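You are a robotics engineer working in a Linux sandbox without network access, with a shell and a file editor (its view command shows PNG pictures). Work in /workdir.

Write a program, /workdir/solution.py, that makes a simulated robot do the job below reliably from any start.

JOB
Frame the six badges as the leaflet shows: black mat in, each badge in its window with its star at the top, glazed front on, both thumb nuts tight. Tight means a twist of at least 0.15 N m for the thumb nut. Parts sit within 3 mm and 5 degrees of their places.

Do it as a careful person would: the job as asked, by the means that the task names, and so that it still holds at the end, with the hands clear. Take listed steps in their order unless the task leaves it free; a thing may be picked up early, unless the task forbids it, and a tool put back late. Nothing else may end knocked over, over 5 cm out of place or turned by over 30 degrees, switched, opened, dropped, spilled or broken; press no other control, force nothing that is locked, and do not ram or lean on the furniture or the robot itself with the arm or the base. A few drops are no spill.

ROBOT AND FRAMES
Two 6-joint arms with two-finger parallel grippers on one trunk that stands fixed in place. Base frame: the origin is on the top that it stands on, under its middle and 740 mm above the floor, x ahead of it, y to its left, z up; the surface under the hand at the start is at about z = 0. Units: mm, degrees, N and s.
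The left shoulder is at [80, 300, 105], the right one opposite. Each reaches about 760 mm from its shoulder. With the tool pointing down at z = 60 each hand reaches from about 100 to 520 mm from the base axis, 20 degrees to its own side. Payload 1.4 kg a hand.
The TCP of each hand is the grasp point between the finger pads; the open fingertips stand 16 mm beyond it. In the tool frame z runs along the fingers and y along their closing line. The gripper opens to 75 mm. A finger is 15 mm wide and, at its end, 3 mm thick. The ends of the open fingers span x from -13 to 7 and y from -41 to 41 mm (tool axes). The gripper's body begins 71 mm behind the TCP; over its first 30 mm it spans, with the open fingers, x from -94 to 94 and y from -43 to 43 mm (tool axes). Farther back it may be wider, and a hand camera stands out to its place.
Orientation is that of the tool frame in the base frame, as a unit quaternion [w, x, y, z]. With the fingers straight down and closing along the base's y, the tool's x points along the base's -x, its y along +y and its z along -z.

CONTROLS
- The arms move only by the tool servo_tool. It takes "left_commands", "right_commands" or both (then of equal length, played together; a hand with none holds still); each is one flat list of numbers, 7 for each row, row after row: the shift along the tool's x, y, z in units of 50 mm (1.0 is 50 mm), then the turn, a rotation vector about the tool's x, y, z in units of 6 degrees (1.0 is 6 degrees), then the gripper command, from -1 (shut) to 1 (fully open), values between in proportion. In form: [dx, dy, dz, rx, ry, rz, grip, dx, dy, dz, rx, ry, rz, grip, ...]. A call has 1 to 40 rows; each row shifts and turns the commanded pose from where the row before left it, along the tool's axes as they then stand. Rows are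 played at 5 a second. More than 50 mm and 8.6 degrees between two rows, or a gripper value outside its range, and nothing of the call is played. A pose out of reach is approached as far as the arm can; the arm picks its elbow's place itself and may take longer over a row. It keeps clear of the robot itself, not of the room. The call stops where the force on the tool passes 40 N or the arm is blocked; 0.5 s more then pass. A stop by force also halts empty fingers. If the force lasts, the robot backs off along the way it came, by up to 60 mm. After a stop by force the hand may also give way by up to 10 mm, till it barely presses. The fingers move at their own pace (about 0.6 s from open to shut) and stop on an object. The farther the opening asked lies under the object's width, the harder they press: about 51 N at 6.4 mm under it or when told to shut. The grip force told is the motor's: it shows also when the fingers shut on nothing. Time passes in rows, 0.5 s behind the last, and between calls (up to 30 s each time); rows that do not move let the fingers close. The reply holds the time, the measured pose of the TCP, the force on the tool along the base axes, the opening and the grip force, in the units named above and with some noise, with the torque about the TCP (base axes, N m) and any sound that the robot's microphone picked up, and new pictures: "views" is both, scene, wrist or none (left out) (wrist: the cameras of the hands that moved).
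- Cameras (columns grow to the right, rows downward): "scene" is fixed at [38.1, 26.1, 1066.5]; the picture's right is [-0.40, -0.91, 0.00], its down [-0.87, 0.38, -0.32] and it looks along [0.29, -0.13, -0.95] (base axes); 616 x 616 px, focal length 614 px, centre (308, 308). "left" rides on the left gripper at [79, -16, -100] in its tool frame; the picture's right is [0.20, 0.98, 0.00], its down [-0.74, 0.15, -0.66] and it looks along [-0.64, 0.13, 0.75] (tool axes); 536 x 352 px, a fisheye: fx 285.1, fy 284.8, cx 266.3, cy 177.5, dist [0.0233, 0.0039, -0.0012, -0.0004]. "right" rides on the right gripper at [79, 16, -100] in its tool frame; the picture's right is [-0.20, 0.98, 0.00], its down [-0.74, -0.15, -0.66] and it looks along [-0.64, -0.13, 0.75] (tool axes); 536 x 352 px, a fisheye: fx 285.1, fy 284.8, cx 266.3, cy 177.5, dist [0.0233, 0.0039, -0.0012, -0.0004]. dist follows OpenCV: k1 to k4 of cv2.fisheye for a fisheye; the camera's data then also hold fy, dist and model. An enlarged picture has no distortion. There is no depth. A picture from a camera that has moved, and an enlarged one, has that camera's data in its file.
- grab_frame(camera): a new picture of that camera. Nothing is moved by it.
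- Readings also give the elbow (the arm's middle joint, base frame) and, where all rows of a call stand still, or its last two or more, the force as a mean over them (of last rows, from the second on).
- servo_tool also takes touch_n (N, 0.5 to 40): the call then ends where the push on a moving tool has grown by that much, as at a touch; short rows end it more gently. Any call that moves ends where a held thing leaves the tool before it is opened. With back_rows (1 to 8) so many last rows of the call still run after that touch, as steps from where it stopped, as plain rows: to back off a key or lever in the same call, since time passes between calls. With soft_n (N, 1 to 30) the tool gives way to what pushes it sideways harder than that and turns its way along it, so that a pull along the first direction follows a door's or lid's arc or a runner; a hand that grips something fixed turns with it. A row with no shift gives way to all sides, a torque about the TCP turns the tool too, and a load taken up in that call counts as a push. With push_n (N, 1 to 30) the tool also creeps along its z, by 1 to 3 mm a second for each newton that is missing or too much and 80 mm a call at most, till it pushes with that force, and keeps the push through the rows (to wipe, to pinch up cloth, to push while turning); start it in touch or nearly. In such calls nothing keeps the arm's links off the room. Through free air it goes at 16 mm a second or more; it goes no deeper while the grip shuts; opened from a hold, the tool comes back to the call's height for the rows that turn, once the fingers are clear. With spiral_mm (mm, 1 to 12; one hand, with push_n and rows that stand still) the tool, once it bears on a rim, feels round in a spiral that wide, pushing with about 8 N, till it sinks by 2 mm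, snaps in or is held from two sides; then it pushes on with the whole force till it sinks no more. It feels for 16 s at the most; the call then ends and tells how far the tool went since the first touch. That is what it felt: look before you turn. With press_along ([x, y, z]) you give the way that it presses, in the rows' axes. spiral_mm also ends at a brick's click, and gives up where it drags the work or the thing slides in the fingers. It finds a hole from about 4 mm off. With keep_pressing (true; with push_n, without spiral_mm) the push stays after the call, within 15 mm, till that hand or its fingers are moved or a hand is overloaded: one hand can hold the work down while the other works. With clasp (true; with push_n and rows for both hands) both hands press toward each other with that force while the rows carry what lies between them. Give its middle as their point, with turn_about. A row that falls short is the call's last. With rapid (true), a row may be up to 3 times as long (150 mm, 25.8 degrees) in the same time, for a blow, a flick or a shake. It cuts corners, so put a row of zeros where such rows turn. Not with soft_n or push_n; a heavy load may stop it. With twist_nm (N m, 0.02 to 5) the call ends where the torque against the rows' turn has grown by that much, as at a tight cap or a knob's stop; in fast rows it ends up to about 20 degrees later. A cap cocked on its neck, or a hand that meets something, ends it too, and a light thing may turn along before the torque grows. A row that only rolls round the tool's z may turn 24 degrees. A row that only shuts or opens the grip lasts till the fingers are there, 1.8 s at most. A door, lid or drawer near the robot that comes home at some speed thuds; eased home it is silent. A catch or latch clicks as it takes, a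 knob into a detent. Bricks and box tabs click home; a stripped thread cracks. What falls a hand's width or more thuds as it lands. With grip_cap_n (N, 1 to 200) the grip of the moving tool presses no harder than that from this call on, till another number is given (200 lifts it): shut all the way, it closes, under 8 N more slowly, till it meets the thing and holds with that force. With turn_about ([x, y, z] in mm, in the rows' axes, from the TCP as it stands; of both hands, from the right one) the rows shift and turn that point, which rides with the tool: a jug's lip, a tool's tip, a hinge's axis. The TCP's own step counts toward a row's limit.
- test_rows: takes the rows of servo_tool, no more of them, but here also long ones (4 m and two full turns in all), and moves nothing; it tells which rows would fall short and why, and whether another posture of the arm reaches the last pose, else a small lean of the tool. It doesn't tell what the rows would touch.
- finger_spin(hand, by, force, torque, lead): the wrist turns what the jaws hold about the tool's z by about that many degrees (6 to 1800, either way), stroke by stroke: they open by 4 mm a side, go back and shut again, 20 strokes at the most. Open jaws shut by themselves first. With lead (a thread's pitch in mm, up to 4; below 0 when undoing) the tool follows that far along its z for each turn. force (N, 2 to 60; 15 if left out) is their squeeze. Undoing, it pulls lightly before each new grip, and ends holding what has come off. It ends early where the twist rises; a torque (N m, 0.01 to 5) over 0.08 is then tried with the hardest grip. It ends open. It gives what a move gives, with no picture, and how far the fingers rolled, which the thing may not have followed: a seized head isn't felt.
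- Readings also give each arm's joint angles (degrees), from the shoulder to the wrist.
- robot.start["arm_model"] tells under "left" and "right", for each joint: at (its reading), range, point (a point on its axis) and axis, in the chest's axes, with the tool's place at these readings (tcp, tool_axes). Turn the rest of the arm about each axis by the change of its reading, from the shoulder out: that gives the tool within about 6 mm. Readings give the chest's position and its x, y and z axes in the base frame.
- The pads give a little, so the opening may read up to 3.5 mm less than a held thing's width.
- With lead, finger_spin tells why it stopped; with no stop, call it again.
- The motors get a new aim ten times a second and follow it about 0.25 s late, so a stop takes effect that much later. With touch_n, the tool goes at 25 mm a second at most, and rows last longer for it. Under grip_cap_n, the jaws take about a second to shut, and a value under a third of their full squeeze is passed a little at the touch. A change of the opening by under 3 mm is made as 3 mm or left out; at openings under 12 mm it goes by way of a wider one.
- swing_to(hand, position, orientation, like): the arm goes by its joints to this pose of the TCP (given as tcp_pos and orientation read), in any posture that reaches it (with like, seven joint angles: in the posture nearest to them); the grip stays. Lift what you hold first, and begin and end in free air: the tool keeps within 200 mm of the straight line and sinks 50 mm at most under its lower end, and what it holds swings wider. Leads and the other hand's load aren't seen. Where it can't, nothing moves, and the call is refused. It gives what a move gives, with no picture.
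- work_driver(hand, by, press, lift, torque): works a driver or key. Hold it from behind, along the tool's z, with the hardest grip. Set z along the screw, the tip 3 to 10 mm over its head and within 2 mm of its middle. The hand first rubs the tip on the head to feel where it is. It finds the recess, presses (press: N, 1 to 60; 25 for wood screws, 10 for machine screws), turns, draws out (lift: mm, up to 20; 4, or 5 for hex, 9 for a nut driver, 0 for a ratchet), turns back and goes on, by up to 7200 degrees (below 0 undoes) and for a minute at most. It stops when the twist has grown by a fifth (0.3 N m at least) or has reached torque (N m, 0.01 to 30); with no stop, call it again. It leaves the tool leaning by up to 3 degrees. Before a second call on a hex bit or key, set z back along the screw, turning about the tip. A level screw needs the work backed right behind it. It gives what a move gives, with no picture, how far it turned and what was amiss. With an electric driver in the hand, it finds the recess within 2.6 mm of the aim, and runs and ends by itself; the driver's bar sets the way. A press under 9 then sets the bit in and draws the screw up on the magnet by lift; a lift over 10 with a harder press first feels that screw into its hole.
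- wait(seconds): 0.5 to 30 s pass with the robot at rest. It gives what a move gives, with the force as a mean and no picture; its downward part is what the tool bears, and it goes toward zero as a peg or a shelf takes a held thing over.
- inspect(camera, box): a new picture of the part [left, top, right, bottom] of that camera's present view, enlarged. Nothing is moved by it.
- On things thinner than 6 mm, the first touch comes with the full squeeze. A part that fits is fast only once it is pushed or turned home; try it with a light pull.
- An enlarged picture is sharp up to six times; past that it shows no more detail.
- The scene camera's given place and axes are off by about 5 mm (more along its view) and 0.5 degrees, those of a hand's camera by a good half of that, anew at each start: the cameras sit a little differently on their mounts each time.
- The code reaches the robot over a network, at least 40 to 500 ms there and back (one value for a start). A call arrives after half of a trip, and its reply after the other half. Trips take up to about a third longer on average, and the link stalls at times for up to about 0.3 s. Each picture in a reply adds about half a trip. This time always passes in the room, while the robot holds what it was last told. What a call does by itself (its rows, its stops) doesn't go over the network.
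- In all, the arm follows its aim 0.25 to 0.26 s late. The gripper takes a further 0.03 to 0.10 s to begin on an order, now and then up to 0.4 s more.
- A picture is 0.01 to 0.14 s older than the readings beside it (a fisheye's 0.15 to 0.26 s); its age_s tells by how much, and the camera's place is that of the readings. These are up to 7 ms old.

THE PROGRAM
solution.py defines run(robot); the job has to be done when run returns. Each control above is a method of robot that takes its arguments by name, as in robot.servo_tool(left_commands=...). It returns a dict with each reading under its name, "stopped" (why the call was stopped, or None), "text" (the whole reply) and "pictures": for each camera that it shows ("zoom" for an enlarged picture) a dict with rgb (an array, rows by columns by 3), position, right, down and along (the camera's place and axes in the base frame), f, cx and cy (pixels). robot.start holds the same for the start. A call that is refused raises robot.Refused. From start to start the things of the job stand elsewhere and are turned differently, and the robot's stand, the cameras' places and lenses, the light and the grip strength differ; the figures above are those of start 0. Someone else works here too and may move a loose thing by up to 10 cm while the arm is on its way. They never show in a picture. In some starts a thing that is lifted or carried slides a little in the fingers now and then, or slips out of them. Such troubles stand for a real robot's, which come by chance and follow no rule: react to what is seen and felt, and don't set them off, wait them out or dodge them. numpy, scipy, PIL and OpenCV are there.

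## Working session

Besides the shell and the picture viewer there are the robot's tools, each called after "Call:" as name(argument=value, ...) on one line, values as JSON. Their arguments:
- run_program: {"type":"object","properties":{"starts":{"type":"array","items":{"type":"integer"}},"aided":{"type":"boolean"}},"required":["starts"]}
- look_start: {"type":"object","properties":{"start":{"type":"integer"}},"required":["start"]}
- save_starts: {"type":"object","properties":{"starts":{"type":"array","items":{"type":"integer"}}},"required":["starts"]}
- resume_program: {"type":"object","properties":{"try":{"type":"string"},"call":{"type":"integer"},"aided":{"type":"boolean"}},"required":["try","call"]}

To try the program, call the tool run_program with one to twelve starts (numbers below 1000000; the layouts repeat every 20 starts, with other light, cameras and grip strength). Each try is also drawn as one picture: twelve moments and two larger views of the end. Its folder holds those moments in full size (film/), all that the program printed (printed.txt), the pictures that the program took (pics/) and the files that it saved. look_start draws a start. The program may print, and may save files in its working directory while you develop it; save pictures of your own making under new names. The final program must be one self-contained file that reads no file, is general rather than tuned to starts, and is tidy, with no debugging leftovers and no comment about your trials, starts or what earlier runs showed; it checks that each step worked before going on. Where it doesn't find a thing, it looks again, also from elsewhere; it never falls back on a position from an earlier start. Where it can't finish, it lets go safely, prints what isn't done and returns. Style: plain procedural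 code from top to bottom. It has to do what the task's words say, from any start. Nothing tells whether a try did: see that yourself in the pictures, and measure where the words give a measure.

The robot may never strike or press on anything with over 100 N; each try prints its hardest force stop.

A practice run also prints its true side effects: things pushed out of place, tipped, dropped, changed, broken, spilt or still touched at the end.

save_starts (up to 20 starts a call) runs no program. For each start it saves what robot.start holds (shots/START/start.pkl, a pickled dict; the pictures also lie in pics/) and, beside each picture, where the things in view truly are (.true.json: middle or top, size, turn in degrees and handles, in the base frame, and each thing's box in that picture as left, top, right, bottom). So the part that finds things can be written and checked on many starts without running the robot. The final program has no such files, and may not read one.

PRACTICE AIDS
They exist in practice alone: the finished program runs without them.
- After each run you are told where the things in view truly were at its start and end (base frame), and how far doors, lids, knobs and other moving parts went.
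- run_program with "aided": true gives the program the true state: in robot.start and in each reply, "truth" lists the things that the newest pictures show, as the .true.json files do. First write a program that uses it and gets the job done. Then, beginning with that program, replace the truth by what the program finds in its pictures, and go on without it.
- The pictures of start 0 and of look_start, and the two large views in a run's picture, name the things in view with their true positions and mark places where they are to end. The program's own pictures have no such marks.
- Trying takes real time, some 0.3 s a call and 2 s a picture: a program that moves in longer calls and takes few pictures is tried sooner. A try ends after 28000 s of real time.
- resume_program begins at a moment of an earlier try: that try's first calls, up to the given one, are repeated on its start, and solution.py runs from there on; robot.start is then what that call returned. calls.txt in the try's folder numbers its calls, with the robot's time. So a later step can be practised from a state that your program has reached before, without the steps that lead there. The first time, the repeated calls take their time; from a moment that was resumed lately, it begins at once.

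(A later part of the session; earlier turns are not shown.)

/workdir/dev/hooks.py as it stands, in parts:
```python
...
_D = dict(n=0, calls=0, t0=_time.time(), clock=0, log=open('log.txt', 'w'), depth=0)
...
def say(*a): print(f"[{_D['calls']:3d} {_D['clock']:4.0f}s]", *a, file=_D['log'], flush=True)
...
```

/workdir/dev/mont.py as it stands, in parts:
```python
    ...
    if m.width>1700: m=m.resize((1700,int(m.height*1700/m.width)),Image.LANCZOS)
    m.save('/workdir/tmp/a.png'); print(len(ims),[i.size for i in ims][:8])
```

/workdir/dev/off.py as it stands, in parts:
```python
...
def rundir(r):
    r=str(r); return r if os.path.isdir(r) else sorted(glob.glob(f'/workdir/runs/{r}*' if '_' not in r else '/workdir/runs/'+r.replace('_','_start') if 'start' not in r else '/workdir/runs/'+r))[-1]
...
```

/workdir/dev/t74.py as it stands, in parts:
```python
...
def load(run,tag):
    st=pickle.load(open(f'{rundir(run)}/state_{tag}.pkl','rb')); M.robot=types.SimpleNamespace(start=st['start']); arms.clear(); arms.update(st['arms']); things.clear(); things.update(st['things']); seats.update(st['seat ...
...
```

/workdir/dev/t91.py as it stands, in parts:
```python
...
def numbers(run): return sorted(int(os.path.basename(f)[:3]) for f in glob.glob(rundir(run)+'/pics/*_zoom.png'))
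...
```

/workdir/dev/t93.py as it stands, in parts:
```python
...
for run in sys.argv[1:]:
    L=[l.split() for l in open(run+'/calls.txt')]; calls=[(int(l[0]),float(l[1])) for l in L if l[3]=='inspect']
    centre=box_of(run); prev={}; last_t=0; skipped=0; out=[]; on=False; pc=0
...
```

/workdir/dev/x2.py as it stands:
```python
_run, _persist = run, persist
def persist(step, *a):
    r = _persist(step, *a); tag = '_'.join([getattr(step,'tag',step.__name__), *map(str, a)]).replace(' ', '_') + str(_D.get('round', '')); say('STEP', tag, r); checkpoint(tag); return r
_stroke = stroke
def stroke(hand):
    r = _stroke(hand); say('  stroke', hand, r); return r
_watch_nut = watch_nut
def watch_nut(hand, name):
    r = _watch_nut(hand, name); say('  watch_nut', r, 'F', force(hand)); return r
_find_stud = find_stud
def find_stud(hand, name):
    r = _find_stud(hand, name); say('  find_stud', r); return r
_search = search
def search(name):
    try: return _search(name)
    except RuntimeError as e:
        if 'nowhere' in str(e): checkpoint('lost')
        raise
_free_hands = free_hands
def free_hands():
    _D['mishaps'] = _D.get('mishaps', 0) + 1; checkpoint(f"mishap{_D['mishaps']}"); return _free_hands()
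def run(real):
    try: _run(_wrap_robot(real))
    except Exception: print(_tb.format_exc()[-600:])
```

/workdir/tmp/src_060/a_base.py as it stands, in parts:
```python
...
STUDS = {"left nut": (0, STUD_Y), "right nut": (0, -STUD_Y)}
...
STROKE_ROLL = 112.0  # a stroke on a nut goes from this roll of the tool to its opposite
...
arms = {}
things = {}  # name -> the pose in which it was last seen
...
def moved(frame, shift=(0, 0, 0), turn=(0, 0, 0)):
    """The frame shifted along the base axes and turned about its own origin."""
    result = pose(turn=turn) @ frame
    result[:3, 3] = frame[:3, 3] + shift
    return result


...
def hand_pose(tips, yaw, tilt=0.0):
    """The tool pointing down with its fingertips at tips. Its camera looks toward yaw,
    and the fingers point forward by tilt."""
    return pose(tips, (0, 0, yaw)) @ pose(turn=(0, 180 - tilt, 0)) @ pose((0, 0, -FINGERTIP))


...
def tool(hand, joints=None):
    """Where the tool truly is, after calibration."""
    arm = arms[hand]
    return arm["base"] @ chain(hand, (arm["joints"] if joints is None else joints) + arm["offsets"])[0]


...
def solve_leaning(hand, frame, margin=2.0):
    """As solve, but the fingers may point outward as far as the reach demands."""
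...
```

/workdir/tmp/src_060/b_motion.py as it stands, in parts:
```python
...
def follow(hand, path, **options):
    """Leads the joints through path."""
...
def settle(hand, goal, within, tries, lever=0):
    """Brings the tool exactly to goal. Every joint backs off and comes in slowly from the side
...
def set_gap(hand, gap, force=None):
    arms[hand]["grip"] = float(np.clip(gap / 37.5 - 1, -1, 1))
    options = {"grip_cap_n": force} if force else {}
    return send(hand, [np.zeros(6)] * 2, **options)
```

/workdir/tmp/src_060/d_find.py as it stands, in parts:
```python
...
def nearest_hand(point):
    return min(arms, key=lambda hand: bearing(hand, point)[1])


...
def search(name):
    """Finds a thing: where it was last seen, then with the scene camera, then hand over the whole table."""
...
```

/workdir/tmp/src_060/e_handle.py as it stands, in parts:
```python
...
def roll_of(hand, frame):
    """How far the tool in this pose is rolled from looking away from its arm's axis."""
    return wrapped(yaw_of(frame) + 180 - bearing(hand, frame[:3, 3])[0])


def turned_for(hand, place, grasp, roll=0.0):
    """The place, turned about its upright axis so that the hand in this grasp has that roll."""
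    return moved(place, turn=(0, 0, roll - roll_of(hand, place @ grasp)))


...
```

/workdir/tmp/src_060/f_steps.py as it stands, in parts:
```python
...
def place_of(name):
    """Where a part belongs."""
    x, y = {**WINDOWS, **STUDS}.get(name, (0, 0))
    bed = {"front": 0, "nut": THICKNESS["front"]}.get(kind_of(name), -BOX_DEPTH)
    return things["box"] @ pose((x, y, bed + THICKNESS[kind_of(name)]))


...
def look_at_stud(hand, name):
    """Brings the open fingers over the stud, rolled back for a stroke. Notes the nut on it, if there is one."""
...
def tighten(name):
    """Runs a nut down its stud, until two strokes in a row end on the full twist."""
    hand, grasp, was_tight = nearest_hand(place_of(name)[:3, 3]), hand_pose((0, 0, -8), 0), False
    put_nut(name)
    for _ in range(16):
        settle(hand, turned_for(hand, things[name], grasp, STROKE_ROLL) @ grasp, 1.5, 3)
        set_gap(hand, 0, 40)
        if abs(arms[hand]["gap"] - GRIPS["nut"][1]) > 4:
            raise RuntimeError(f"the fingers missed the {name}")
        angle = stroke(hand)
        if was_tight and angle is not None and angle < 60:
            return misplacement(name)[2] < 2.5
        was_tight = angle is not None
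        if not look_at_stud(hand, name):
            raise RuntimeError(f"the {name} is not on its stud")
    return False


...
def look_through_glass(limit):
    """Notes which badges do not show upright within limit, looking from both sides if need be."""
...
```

View /workdir/runs/060_start258/film.png

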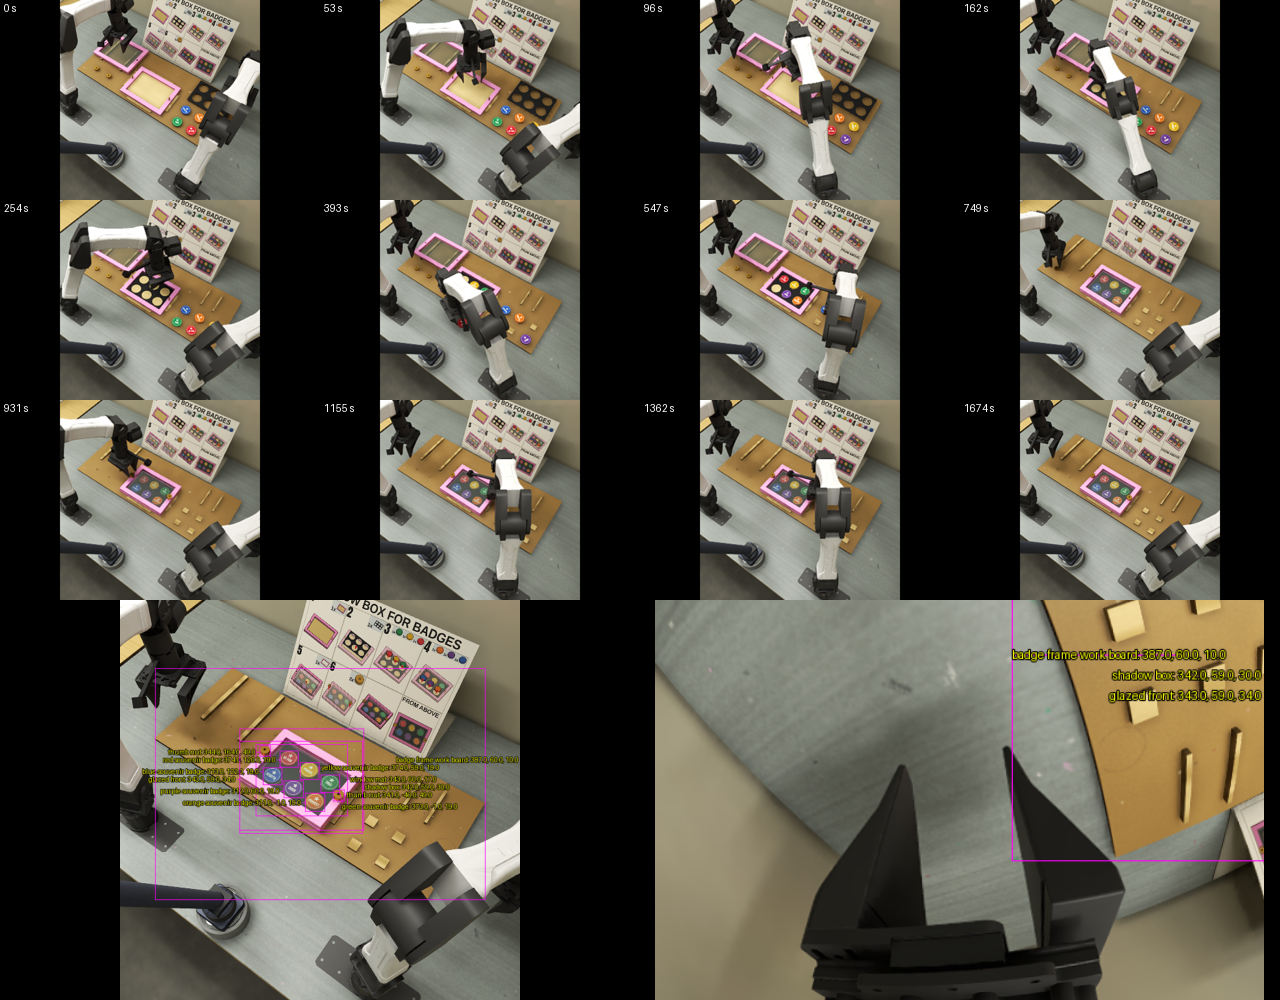

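```bash
cd /workdir && sed -n 62,125p runs/060_start258/calls.txt | awk '{printf "%s:%s:%s ", $1,$2,substr($4,1,3)}'; echo; python3 - <<'E'
import sys; sys.path.insert(0,'dev')
from t91 import *
run='060_start258'
calls=[int(l.split()[0]) for l in open(rundir(run)+'/calls.txt') if 'inspect' in l]
sel=[(n,c) for n,c in zip(numbers(run),calls) if 62<c<125]
print(sel)
ims=[]
for n,c in sel:
    im=np.array(Image.open(f'{rundir(run)}/pics/{n:03d}_zoom.png').convert('RGB').resize((340,340)))
    cv2.putText(im,str(c),(5,25),0,0.9,(255,0,0),2); ims.append(im)
while len(ims)%5: ims.append(ims[0]*0)
Image.fromarray(np.vstack([np.hstack(ims[i:i+5]) for i in range(0,len(ims),5)])).save('tmp/a.png')
E
```

```text
62:146.2:ser 63:146.4:ins 64:149.2:ser 65:149.4:ins 66:152.1:ser 67:154.6:ser 68:157.1:ser 69:159.6:ser 70:161.8:ser 71:163.1:ser 72:164.9:ser 73:167.1:ser 74:167.3:ins 75:172.2:ser 76:172.3:ins 77:174.6:ser 78:177.9:ser 79:178.1:ins 80:180.5:ser 81:182.4:ser 82:182.6:ins 83:185.9:ser 84:188.4:ser 85:188.6:ins 86:190.6:ser 87:192.5:ser 88:194.2:ser 89:198.2:ser 90:201.0:ser 91:203.8:ser 92:203.9:ins 93:206.6:ser 94:209.3:ser 95:212.0:ser 96:214.5:ser 97:217.2:ser 98:219.9:ser 99:222.6:ser 100:225.3:ser 101:227.8:ser 102:229.5:wai 103:233.9:ser 104:236.3:ser 105:238.1:ser 106:239.4:ser 107:240.7:ser 108:242.0:ser 109:243.9:ser 110:248.0:ser 111:251.7:ser 112:251.9:ins 113:254.2:ser 114:258.1:ser 115:261.4:ser 116:261.6:ins 117:264.9:ser 118:267.4:ser 119:267.6:ins 120:269.6:ser 121:271.5:ser 122:273.2:ser 123:277.1:ser 124:279.6:ser 125:282.3:ser 
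[(83, 63), (85, 65), (96, 74), (99, 76), (102, 79), (106, 82), (109, 85), (118, 92), (141, 112), (146, 116), (149, 119)]
```

View /workdir/tmp/a.png

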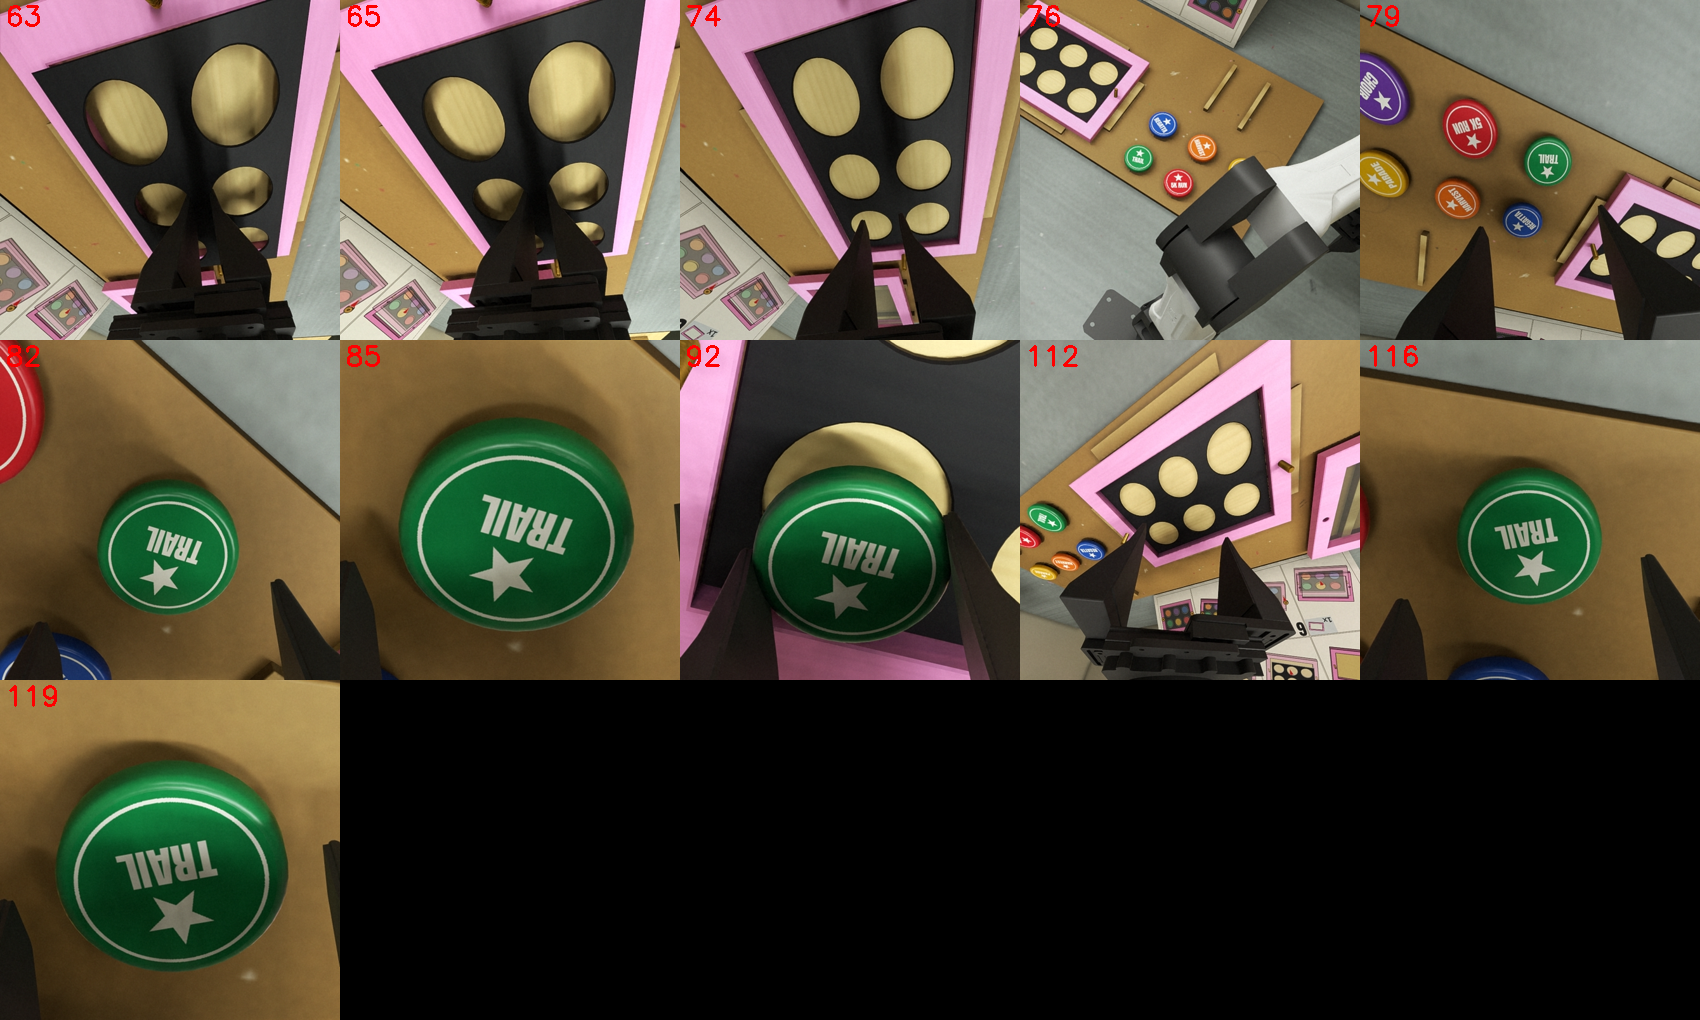

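```bash
cd /workdir && python3 - <<'E'
import sys; sys.path.insert(0,'dev')
from t91 import *
run='060_start258'
L=[l.split() for l in open(rundir(run)+'/calls.txt')]
calls=[(int(l[0]),float(l[1])) for l in L if 'inspect' in l]
sel=[(n,c,t) for n,(c,t) in zip(numbers(run),calls) if t>1080]
ims=[]
for n,c,t in sel:
    p=json.load(open(f'{rundir(run)}/pics/{n:03d}_zoom.json'))
    if p['f']<750: continue
    im=np.array(Image.open(f'{rundir(run)}/pics/{n:03d}_zoom.png').convert('RGB').resize((240,240)))
    cv2.putText(im,f'{c} {t:.0f}',(5,20),0,0.7,(255,0,0),2); ims.append(im)
while len(ims)%7: ims.append(ims[0]*0)
Image.fromarray(np.vstack([np.hstack(ims[i:i+7]) for i in range(0,len(ims),7)])).save('tmp/a.png')
E
```

```text
(no output)
```

View /workdir/tmp/a.png

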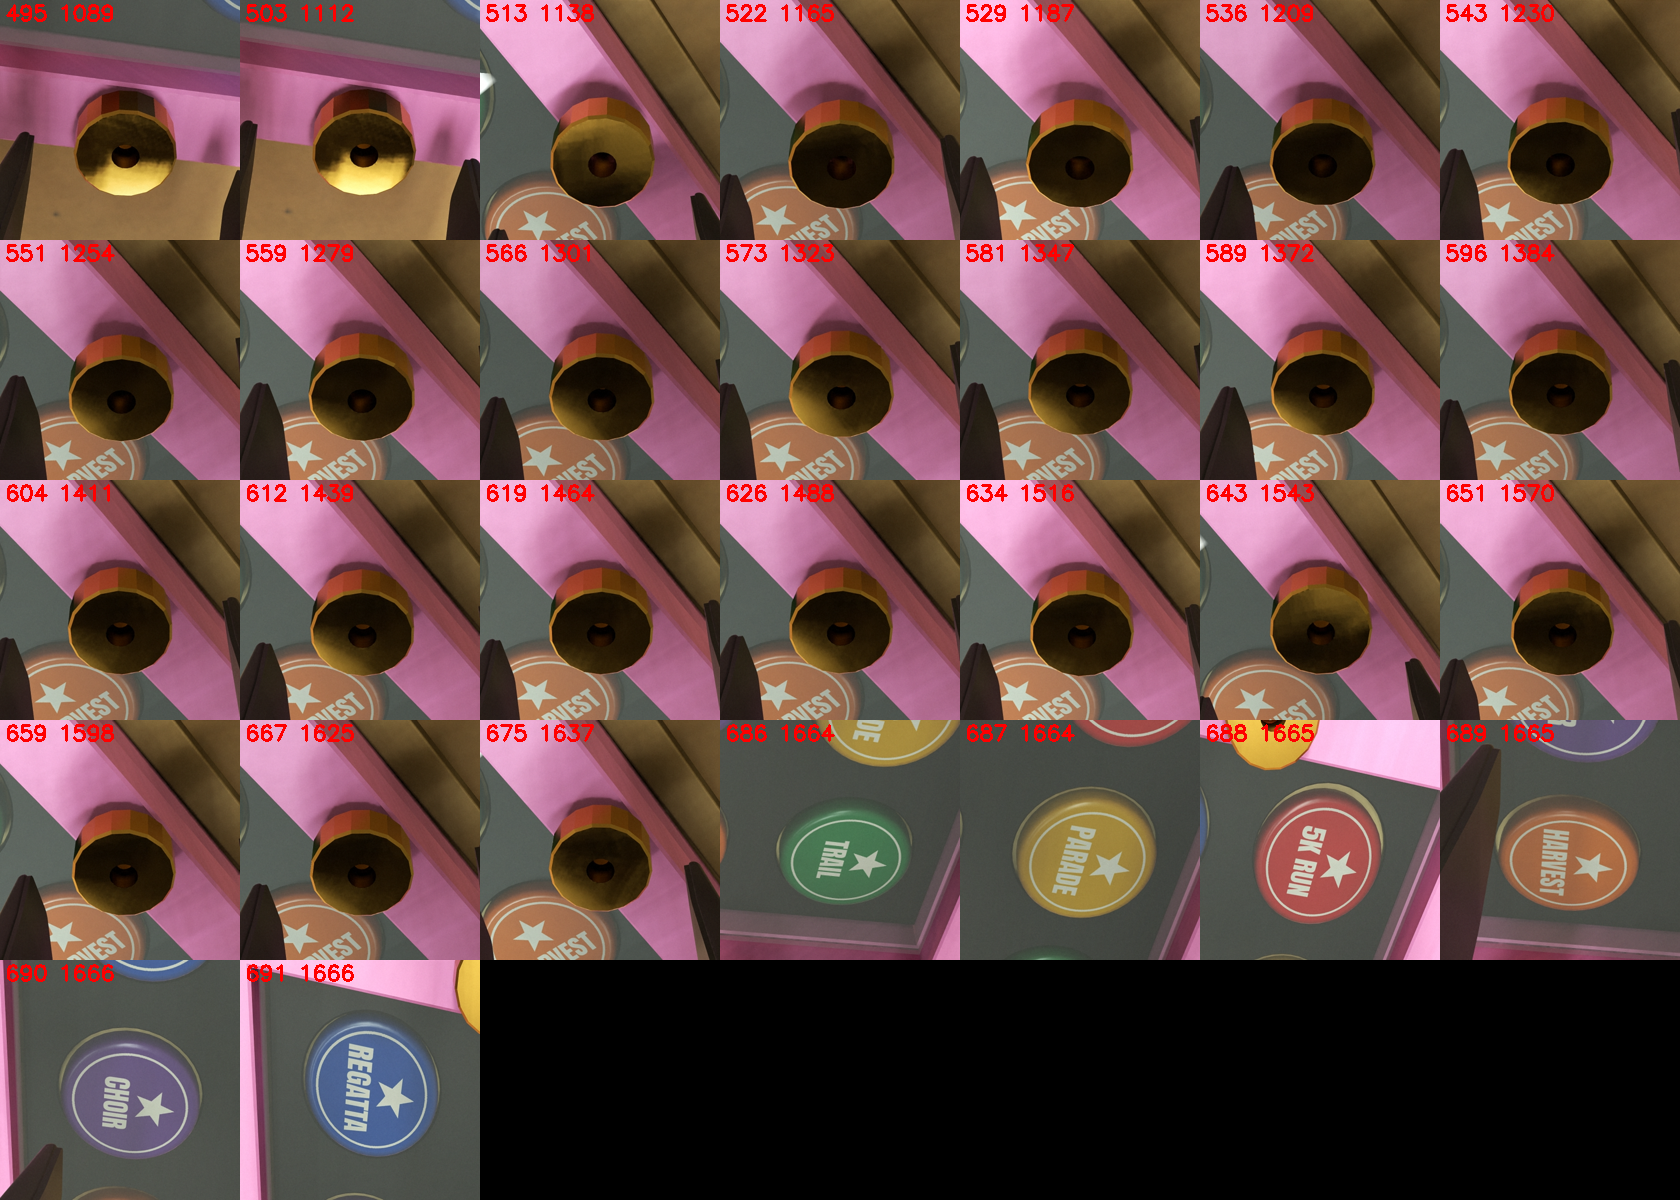

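```bash
cd /workdir && python3 - <<'E'
import glob,re,collections,os
C=collections.Counter(); odd=[]
for f in sorted(glob.glob('runs/*/*.txt')):
    if 'calls' in f: continue
    s=open(f,errors='ignore').read()
    if '  stroke' not in s: continue
    seq=[]
    for l in s.splitlines():
        m=re.search(r'  stroke (\w+) (\S+)',l)
        if m: seq.append(None if m.group(2)=='None' else round(float(m.group(2))))
        elif 'STEP' in l and seq:
            k=next((i for i,a in enumerate(seq) if a is not None),None)
            after=None if k is None else len(seq)-k-1
            C[after]+=1
            if after!=1: odd.append((f.split('/')[1],seq))
            seq=[]
print(C)
for o in odd: print(o[0],' '.join('-' if a is None else str(a) for a in o[1]))
E
cat dev/hooks.py; cat dev/x14.py; grep -n "TWIST\|^GRIPS" -A1 src/a_base.py
```

```text
Counter({1: 133, 2: 3, 3: 1, 11: 1})
026_start53 - - - - - - - - - 172 72 38
036_start126 - - - - - - - - - 146 89 4
036_start138 - - - - - - - - - - 29 - 6 9
037_start141 - - - - - - - - - 157 61 23
037_start151 - - - - - - - - - - 21 - - - - - 34 - - 9 41 4


# ======== development hooks ========
import pickle as _pk, time as _time, os as _os, copy as _copy, types as _types, traceback as _tb
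from PIL import Image as _Image
np.set_printoptions(linewidth=220, suppress=True, precision=2)
_D = dict(n=0, calls=0, t0=_time.time(), clock=0, log=open('log.txt', 'w'), depth=0)
def six(T): return np.r_[T[:3, 3], difference(T, levelled(T))[3:5], yaw_of(T)]
def say(*a): print(f"[{_D['calls']:3d} {_D['clock']:4.0f}s]", *a, file=_D['log'], flush=True)
def _wrap_robot(real):
    w = _types.SimpleNamespace(start=real.start, Refused=real.Refused)
    def mk(name):
        def f(**k):
            _D['calls'] += 1
            r = getattr(real, name)(**k)
            _D['clock'] = r.get('clock', _D['clock'])
            if name != 'inspect': _D['last'] = r
            odd = [l for l in r['text'].split('\n') if l.strip() and not l.startswith(('left_', 'right_', 'chest', 'clock', 'head')) and 'joints allow' not in l]
            if name not in ('inspect', 'grab_frame') and odd:
                say('!!', name, {a: b for a, b in k.items() if 'commands' not in a}, '|', ' / '.join(odd)[:260], 'gaps', r.get('left_finger_gap'), r.get('right_finger_gap'))
            return r
        return f
    for n in ('servo_tool', 'inspect', 'grab_frame', 'wait', 'finger_spin', 'test_rows', 'swing_to'): setattr(w, n, mk(n))
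    return w
_look = look
def look(camera, points):
    p = _look(camera, points); _D['n'] += 1; p['id'] = _D['n']
    _Image.fromarray(p['rgb']).save(f"p{_D['n']:03d}.png")
    meta = {k: v for k, v in p.items() if k not in ('rgb', 'colour', 'free')}
    meta.update(cam=camera, things=dict(things), seats=dict(seats), arm=dict(arms[camera]) if camera in arms else None, tool=tool(camera) if camera in arms else None)
    _pk.dump(meta, open(f"p{_D['n']:03d}.pkl", 'wb')); return p
_fit = fit
def fit(pictures, shape, guess, spread, reach, *a, **k):
    T, q = _fit(pictures, shape, guess, spread, reach, *a, **k)
    with open('fits.pkl', 'ab') as f: _pk.dump(dict(ids=[p['id'] for p in pictures], shape=shape, guess=guess, spread=spread, reach=reach, T=T, q=q, free=[np.packbits(p['free'] > .5) for p in pictures] if q > .4 or reach < 12 and shape not in ('ring', 'nut') else None), f)
    if shape != 'ring' and not (shape == 'nut' and spread[5] == 15 and q < .75) and (q > .4 or reach < 12 and shape != 'nut') and not (shape == 'badge' and reach < 1): say('  fit', [p['id'] for p in pictures], shape, six(T), 'd', difference(T, guess), f'q {q:.2f}')
    return T, q
def _trace(name):
    f = globals().get(name)
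    if f is None: return
    def g(*a, **k):
        short = lambda v: six(v) if isinstance(v, np.ndarray) and v.shape == (4, 4) else '..' if isinstance(v, (list, dict)) or callable(v) else v
        if name in _BEFORE: say('>', name, *map(short, a))
        try: r = f(*a, **k)
        except RuntimeError as e:
            if not hasattr(e, 'told'): e.told = 1; say('XX', name, e)
            raise
        except Exception as e:
            if not hasattr(e, 'told'): e.told = 1; say('XXX', name, _tb.format_exc()[-900:])
            raise
        if name == 'spot': say('  spot', a[0]['id'], a[1], r, six(things[a[1]]) if r else '')
        elif name in _AFTER: say(' ', name, *map(short, a), '->', *(map(short, r) if isinstance(r, tuple) else [short(r)]))
        return r
    g.tag = name; globals()[name] = g
_BEFORE = ['start_nut', 'find_box_again', 'survey_badges', 'search', 'calibrate', 'pick_up', 'put_mat', 'put_badge', 'put_front', 'put_nut', 'relay', 'set_down', 'lower', 'unwind', 'tighten', 'take_off_nut', 'take_off_front', 'look_through_glass']
_AFTER = ['settle', 'adjust', 'choose_grasp', 'misplacement', 'spot']
for _n in set(_BEFORE + _AFTER): _trace(_n)
_follow = follow
def follow(hand, path, **k):
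    r = _follow(hand, path, **k); e = np.linalg.norm(difference(tool(hand, path[-1]), tool(hand))[:3])
    if e > 12: say('  LAG', hand, round(e), path[-1] - arms[hand]['joints'], 'at', arms[hand]['joints'])
    return r
def force(hand): return np.array(_D['last'][hand + '_ft_force'])
_sink = sink
def sink(hand, height, *a, **k):
    s = tool(hand); r = _sink(hand, height, *a, **k)
    say('  sink', hand, f'{s[2,3]:.1f}->{height:.1f}', 'err', difference(tool(hand), raised(s, height - s[2, 3])), 'F', force(hand)); return r
_set_gap = set_gap
def set_gap(hand, gap, *a, **k):
    r = _set_gap(hand, gap, *a, **k); say('  gap', hand, gap, '->', arms[hand]['gap'], r[hand + '_gripper_force']); return r
def checkpoint(tag):
    _pk.dump(dict(arms=arms, things=things, seats=seats, start={k: v for k, v in robot.start.items() if k != 'truth'}, calls=_D['calls']), open(f'state_{tag}.pkl', 'wb')); say('== checkpoint', tag, 'real', round(_time.time() - _D['t0']))
def restore(real, tag, run_=None):
    "after resume_program: takes the state of the try named in /workdir/tmp/resume.txt"
    global robot
    st = _pk.load(open(f"/workdir/runs/{run_ or open('/workdir/tmp/resume.txt').read().strip()}/state_{tag}.pkl", 'rb'))
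    robot = _wrap_robot(real); robot.start = st['start']; arms.update(st['arms']); [a.setdefault('friction', FRICTION) for a in arms.values()]; things.update(st["things"]); seats.update(st.get("seats", {})); _D['calls'] = st['calls']
    take_readings(robot.wait(seconds=0.5))
def begin(real):
    global robot
    robot = _wrap_robot(real)
    for h in SIDE: set_up_arm(h)
CASES = {218: ('054_start218', 'mishap4'), 225: ('054_start225', 'mishap5')}
def run(real):
    try:
        run_, tag = CASES[int(_os.getcwd().split('start')[-1])]
        restore(real, tag, run_)
        free_hands()
        persist(put_front)
        withdraw()
    except Exception: print(_tb.format_exc()[-900:])
38:GRIPS = {"mat": (36, 18, 25), "badge": (57, 44, 25), "front": (40, 20, 50), "nut": (40, 24, 25)}
39-HOVER = {"mat": 18, "badge": 17, "front": 30, "nut": 37}  # how far above its place a thing is lined up
--
45:TWIST = 0.3  # N m; twice what the nuts need
46-
```

```bash
cd /workdir && cat src/b_motion.py
```

```text
# ---------------------------------------------------------------- moving

def take_readings(reply):
    for hand, arm in arms.items():
        w, *vector = reply[hand + "_orientation"]
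        size = max(np.linalg.norm(vector), 1e-9)
        frame = pose(reply[hand + "_tcp_pos"], np.array(vector) / size * np.degrees(2 * np.arctan2(size, w)))
        read = np.array(reply[hand + "_joint angles"])[JOINTS]
        joints = unchain(hand, frame, read)
        arm["joints"] = read if joints is None else joints
        arm["gap"] = reply[hand + "_finger_gap"]
    return reply


def send(hand, rows, **options):
    for first in range(0, len(rows), 40):
        commands = [float(value) for row in rows[first:first + 40] for value in (*row, arms[hand]["grip"])]
        reply = take_readings(robot.servo_tool(**{hand + "_commands": commands}, **options))
        if reply["stopped"]:
            arms[hand]["slack"] = SAG / FRICTION
            break
    return reply


def aim_for(hand, joints):
    """The commanded pose under which the joints, trailing by their friction, stand at these angles."""
    arm = arms[hand]
    reach = bearing(hand, carry(tool(hand, joints), (0, 0, -100)))[1]
    return chain(hand, joints - SAG + arm["slack"] * (arm["friction"] + FRICTION_PER_MM * reach))[0]


def follow(hand, path, **options):
    """Leads the joints through path."""
    arm, rows = arms[hand], []
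    joints = arm["joints"]
    aim = aim_for(hand, joints)
    for goal in path:
        arm["slack"] = np.where(np.abs(goal - joints) > 0.01, np.sign(goal - joints), arm["slack"])
        step = difference(aim_for(hand, goal), aim)
        count = int(max(np.linalg.norm(step[:3]) / 48, np.linalg.norm(step[3:]) / 8.3)) + 1
        for _ in range(count):
            rows.append(np.r_[step[:3] @ aim[:3, :3] / 50, step[3:] @ aim[:3, :3] / 6] / count)
            aim = moved(aim, step[:3] / count, step[3:] / count)
        joints = goal
    arm["parked"] = False
    return send(hand, rows, **options)


def line(hand, start, end, stride, margin=2.0):
    """Joint angles along the straight way between two poses, stride mm apart."""
    step = difference(end, start)
    count = int(max(np.linalg.norm(step[:3]) / stride, np.linalg.norm(step[3:5]) / 5)) + 1
    return [solve_leaning(hand, moved(start, step[:3] * share, step[3:] * share), margin)
            for share in np.linspace(0, 1, count + 1)[1:]]


def underhang(hand, frame):
    """How far the fingertips, or what they hold, reach below the TCP in this pose."""
    arm = arms[hand]
    points = [(-7, 0, FINGERTIP), (7, 0, FINGERTIP)]
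    if arm["held"]:
        points = np.vstack([points, carry(arm["in hand"], np.vstack(solids(arm["held"])))])
    return frame[2, 3] - carry(frame, points)[:, 2].min()


def travel(hand, goal):
    """Goes to goal up, across and down, with the other hand out of the way."""
    if not arms[OTHER[hand]]["parked"]:
        park(OTHER[hand])
    go_over(hand, goal)


def go_over(hand, goal):
    start, margin = tool(hand), 2.0 if arms[hand]["held"] else ROOMY
    ends = [raised(frame, max(0, CLEAR_HEIGHT + underhang(hand, frame) - frame[2, 3])) for frame in (start, goal)]
    step = difference(goal, start)
    if np.linalg.norm(step[:2]) < 15 and np.linalg.norm(step[3:]) < 10:
        path = line(hand, start, goal, 8, margin)
    else:
        path = line(hand, start, ends[0], 12, margin)
        first, last = path[-1], solve_leaning(hand, ends[1], margin)
        count = int(max(np.linalg.norm(step[:2]) / 28, np.abs(last - first).max() / 7)) + 1
        for share in np.linspace(0, 1, count + 1)[1:]:
            between = tool(hand, first + share * (last - first))
            between[:3, 3] = ends[0][:3, 3] + share * (ends[1][:3, 3] - ends[0][:3, 3])
            path.append(solve_leaning(hand, between, margin))
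        path += line(hand, ends[1], goal, 12, margin)
    expect_free(follow(hand, path + path[-1:]))
    if np.linalg.norm(difference(tool(hand, path[-1]), tool(hand))[:3]) > 30:
        unwind(hand)
        raise RuntimeError(f"the {hand} hand did not arrive")


def unwind(hand):
    """Frees an arm that has lost touch with its aim, by sending its joints to a pose above where it stands."""
    joints = solve_leaning(hand, raised(tool(hand), 70), ROOMY)
    frame = chain(hand, joints)[0]
    orientation = np.roll(Rotation.from_matrix(frame[:3, :3]).as_quat(), 1)
    take_readings(robot.swing_to(hand=hand, position=frame[:3, 3].tolist(), orientation=orientation.tolist(),
                                 like=np.insert(joints, 2, 0).tolist()))


def expect_free(reply):
    if reply["stopped"]:
        raise RuntimeError(f"a move was stopped: {reply['stopped']}")


def park(hand):
    go_over(hand, hand_pose((270, SIDE[hand] * 390, 100), SIDE[hand] * 15))
    arms[hand]["parked"] = True


def feel_friction(hand):
    """Rocks all joints to and fro. What they lose of each swing is twice the friction not yet allowed for."""
    arm, losses = arms[hand], []
    middle = arm["joints"]
    for side in (1, -1, 1, -1, 1, -1, 1):
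        goal = middle + side * np.array([1, 1, -1, 1.5, 1.5, 1.5])
        expect_free(follow(hand, np.linspace(arm["joints"], goal, 9)[1:]))
        losses.append(np.sign(goal - middle) * (goal - arm["joints"]))
    arm["friction"] = arm["friction"] + np.clip(np.mean(losses[1:], 0) / 2, -0.5, 0.5)


def settle(hand, goal, within, tries, lever=0):
    """Brings the tool exactly to goal. Every joint backs off and comes in slowly from the side
    from which it will go on down, so that friction and backlash are the same each time."""
    arm = arms[hand]
    joints = solve_leaning(hand, goal, 3.0)
    down = np.linalg.solve(chain(hand, joints + arm["offsets"])[1], [0, 0, -1, 0, 0, 0])
    back = np.where(np.abs(down) > 0.02, np.sign(down), 1) * [0.8, 0.6, 0.7, 0.7, 0.8, 1.0]
    blocked = 0
    for attempt in range(tries):
        end = joints if attempt < 2 else (joints + arm["joints"]) / 2
        path = line(hand, tool(hand), tool(hand, end - back), 8)
        expect_free(follow(hand, path + [end - back * share for share in (1, 0.9, 0.7, 0.5, 0.3, 0.15, 0.05, 0)]))
        error = difference(tool(hand, joints), tool(hand))
        blocked = blocked + 1 if attempt > 0 and error[2] < -3.5 else 0
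        if blocked > 1:
            raise RuntimeError(f"something is in the way of the {hand} hand")
        if np.hypot(np.linalg.norm(error[:2]), lever * np.radians(error[5])) < within and abs(error[2]) < within + 1.2:
            break
    return error


def sink(hand, height, stride=2.0, **options):
    """Moves straight down (or up) until the TCP is at this height."""
    start = tool(hand)
    path = line(hand, start, raised(start, height - start[2, 3]), stride)
    for joints in path:
        joints[[0, 4, 5]] = arms[hand]["joints"][[0, 4, 5]]
    return follow(hand, path, **options)


def set_gap(hand, gap, force=None):
    arms[hand]["grip"] = float(np.clip(gap / 37.5 - 1, -1, 1))
    options = {"grip_cap_n": force} if force else {}
    return send(hand, [np.zeros(6)] * 2, **options)
```

```bash
cd /workdir && grep -n "stroke\|gap .* 0 ->\|!!" runs/037_start151/log.txt | tail -60 | cut -c1-230; python3 - <<'E'
import glob,re,numpy as np
out=[]
for f in sorted(glob.glob('runs/0[2-5]*/log.txt')):
    L=open(f,errors='ignore').read().splitlines(); g=[]; fr=[]
    for i,l in enumerate(L):
        m=re.search(r'gap (\w+) 0 -> (\S+) (\S+)',l)
        if m and any('stroke' in x for x in L[i+1:i+5]): g.append((float(m.group(2)),float(m.group(3))))
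        if m and abs(float(m.group(2))-20)<2.5 and not any('stroke' in x for x in L[i+1:i+5]): fr.append(float(m.group(3)))
    if g: out.append((np.median(g,0)[1],np.median(g,0)[0],max(fr) if fr else 0,f.split('/')[1]))
for o in sorted(out)[:14]+sorted(out)[-5:]: print(o)
print(len(out))
E
```

```text
413:[401 1043s]   stroke left None
417:[407 1062s]   gap left 0 -> 22.8 32.9
418:[408 1070s] !! servo_tool {'twist_nm': 0.3} | stopped in row 29 (left hand): the torque grew by the amount asked; the commanded pose is now the measured one gaps 22.4 48.8
420:[409 1071s]   stroke left 165.08896220618595
424:[415 1089s]   gap left 0 -> 22.8 32.5
425:[416 1092s] !! servo_tool {'twist_nm': 0.3} | stopped in row 5 (left hand): the torque grew by the amount asked; the commanded pose is now the measured one gaps 22.4 48.8
427:[417 1093s]   stroke left 16.37536819312797
451:[434 1137s]   gap left 0 -> 22.4 21.6
470:[451 1183s]   gap right 0 -> 22.8 21.0
498:[480 1246s]   gap right 0 -> 22.4 32.2
500:[482 1255s]   stroke right None
504:[488 1274s]   gap right 0 -> 22.8 32.1
506:[490 1282s]   stroke right None
510:[495 1298s]   gap right 0 -> 22.8 32.6
512:[497 1307s]   stroke right None
516:[503 1326s]   gap right 0 -> 22.8 32.9
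518:[505 1334s]   stroke right None
522:[511 1353s]   gap right 0 -> 22.8 32.1
524:[513 1362s]   stroke right None
528:[518 1377s]   gap right 0 -> 22.8 32.6
530:[520 1386s]   stroke right None
534:[525 1401s]   gap right 0 -> 22.8 32.5
536:[527 1410s]   stroke right None
540:[532 1426s]   gap right 0 -> 22.8 31.7
542:[534 1435s]   stroke right None
546:[540 1454s]   gap right 0 -> 22.4 31.6
548:[542 1462s]   stroke right None
553:[548 1481s]   gap right 0 -> 22.4 32.8
555:[550 1490s]   stroke right None
561:[555 1506s]   gap right 0 -> 22.4 32.2
562:[556 1508s] !! servo_tool {'twist_nm': 0.3} | stopped in row 5 (right hand): the torque grew by the amount asked; the commanded pose is now the measured one gaps 29.2 22.4
564:[557 1510s]   stroke right 20.8401789992665
568:[563 1523s]   gap right 0 -> 22.8 32.9
570:[565 1535s]   stroke right None
576:[571 1554s]   gap right 0 -> 23.2 32.3
578:[573 1566s]   stroke right None
582:[579 1584s]   gap right 0 -> 22.8 32.1
584:[581 1597s]   stroke right None
588:[587 1615s]   gap right 0 -> 22.8 32.6
590:[589 1628s]   stroke right None
594:[596 1648s]   gap right 0 -> 22.8 36.4
596:[598 1660s]   stroke right None
609:[612 1698s]   gap right 0 -> 22.8 32.3
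610:[613 1701s] !! servo_tool {'twist_nm': 0.3} | stopped in row 8 (right hand): the torque grew by the amount asked; the commanded pose is now the measured one gaps 74.8 22.4
612:[614 1702s]   stroke right 33.625008333626965
616:[619 1712s]   gap right 0 -> 22.4 32.2
618:[621 1724s]   stroke right None
622:[626 1740s]   gap right 0 -> 22.4 32.0
624:[628 1752s]   stroke right None
628:[634 1771s]   gap right 0 -> 22.4 31.9
629:[635 1772s] !! servo_tool {'twist_nm': 0.3} | stopped in row 3 (right hand): the torque grew by the amount asked; the commanded pose is now the measured one gaps 74.8 23.2
631:[636 1774s]   stroke right 9.405178454215559
635:[642 1785s]   gap right 0 -> 22.0 36.4
636:[643 1797s] !! servo_tool {'twist_nm': 0.3} | stopped in row 31 (right hand): the held thing left the tool; the commanded pose is now the measured one gaps 74.8 0.0
650:[657 1835s]   gap right 0 -> 22.4 32.3
651:[658 1838s] !! servo_tool {'twist_nm': 0.3} | stopped in row 9 (right hand): the torque grew by the amount asked; the commanded pose is now the measured one gaps 74.8 22.8
653:[659 1840s]   stroke right 40.89154391477672
657:[664 1850s]   gap right 0 -> 22.0 31.6
658:[665 1852s] !! servo_tool {'twist_nm': 0.3} | stopped in row 3 (right hand): the torque grew by the amount asked; the commanded pose is now the measured one gaps 74.8 22.8
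660:[666 1854s]   stroke right 4.160688650624479
(np.float64(32.150000000000006), np.float64(22.8), 54.3, '036_start131')
(np.float64(32.2), np.float64(22.65), 54.5, '050_start199')
(np.float64(32.3), np.float64(22.6), 53.6, '051_start211')
(np.float64(32.3), np.float64(22.6), 54.2, '026_start41')
(np.float64(32.3), np.float64(22.6), 54.4, '051_start201')
(np.float64(32.3), np.float64(22.7), 53.9, '036_start121')
(np.float64(32.3), np.float64(22.7), 53.9, '037_start141')
(np.float64(32.3), np.float64(22.8), 54.3, '037_start151')
(np.float64(32.4), np.float64(22.6), 53.8, '035_start119')
(np.float64(32.8), np.float64(22.6), 55.2, '035_start114')
(np.float64(33.0), np.float64(22.6), 55.1, '050_start194')
(np.float64(33.4), np.float64(22.6), 50.0, '051_start206')
(np.float64(33.4), np.float64(22.799999999999997), 50.2, '050_start205')
(np.float64(33.45), np.float64(22.7), 49.5, '035_start118')
(np.float64(38.45), np.float64(22.4), 49.8, '026_start49')
(np.float64(38.7), np.float64(22.6), 51.1, '037_start140')
(np.float64(38.849999999999994), np.float64(22.8), 51.2, '035_start100')
(np.float64(38.9), np.float64(22.6), 50.8, '050_start200')
(np.float64(38.9), np.float64(22.7), 50.5, '026_start40')
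70
```

```bash
cd /workdir && python3 - <<'E'
import sys; sys.path.insert(0,'dev')
s=open('src/f_steps.py').read()
assert s.count("set_gap(hand, 0, 40)")==1
open('src/f_steps.py','w').write(s.replace("set_gap(hand, 0, 40)","set_gap(hand, 0, 50)"))
E
cat > dev/x16.py <<'E'
def _tq(hand): return round(_D['last'][hand + '_torque'][2], 2)
_screw = screw
def screw(hand, roll, **k):
    a = _tq(hand); r = _screw(hand, roll, **k); say('  screw', hand, 'torque', a, '->', _tq(hand), 'grip', r[hand + '_gripper_force']); return r
_withdraw = withdraw
def withdraw():
    for name in STUDS:
        hand, grasp = nearest_hand(place_of(name)[:3, 3]), hand_pose((0, 0, -8), 0)
        if not look_at_stud(hand, name): continue
        say('OVERTIGHTEN', name)
        settle(hand, turned_for(hand, things[name], grasp, STROKE_ROLL) @ grasp, 1.5, 3)
        set_gap(hand, 0, 200)
        for k in range(1, 7):
            start = tool(hand); a = _tq(hand)
            path = [solve_leaning(hand, moved(start, (0, 0, 0), (0, 0, -t))) for t in (6, 12, 18, 24)]
            r = follow(hand, path); say('  over', hand, round(roll_of(hand, tool(hand))), 'torque', a, '->', _tq(hand), 'gap', arms[hand]['gap'])
        set_gap(hand, 44)
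    look_through_glass(5); say('crooked', crooked)
    _withdraw()
E
cat dev/x2.py dev/x16.py > tmp/x.py && dev/build.sh tmp/x.py
```

```text
1866 solution.py
```

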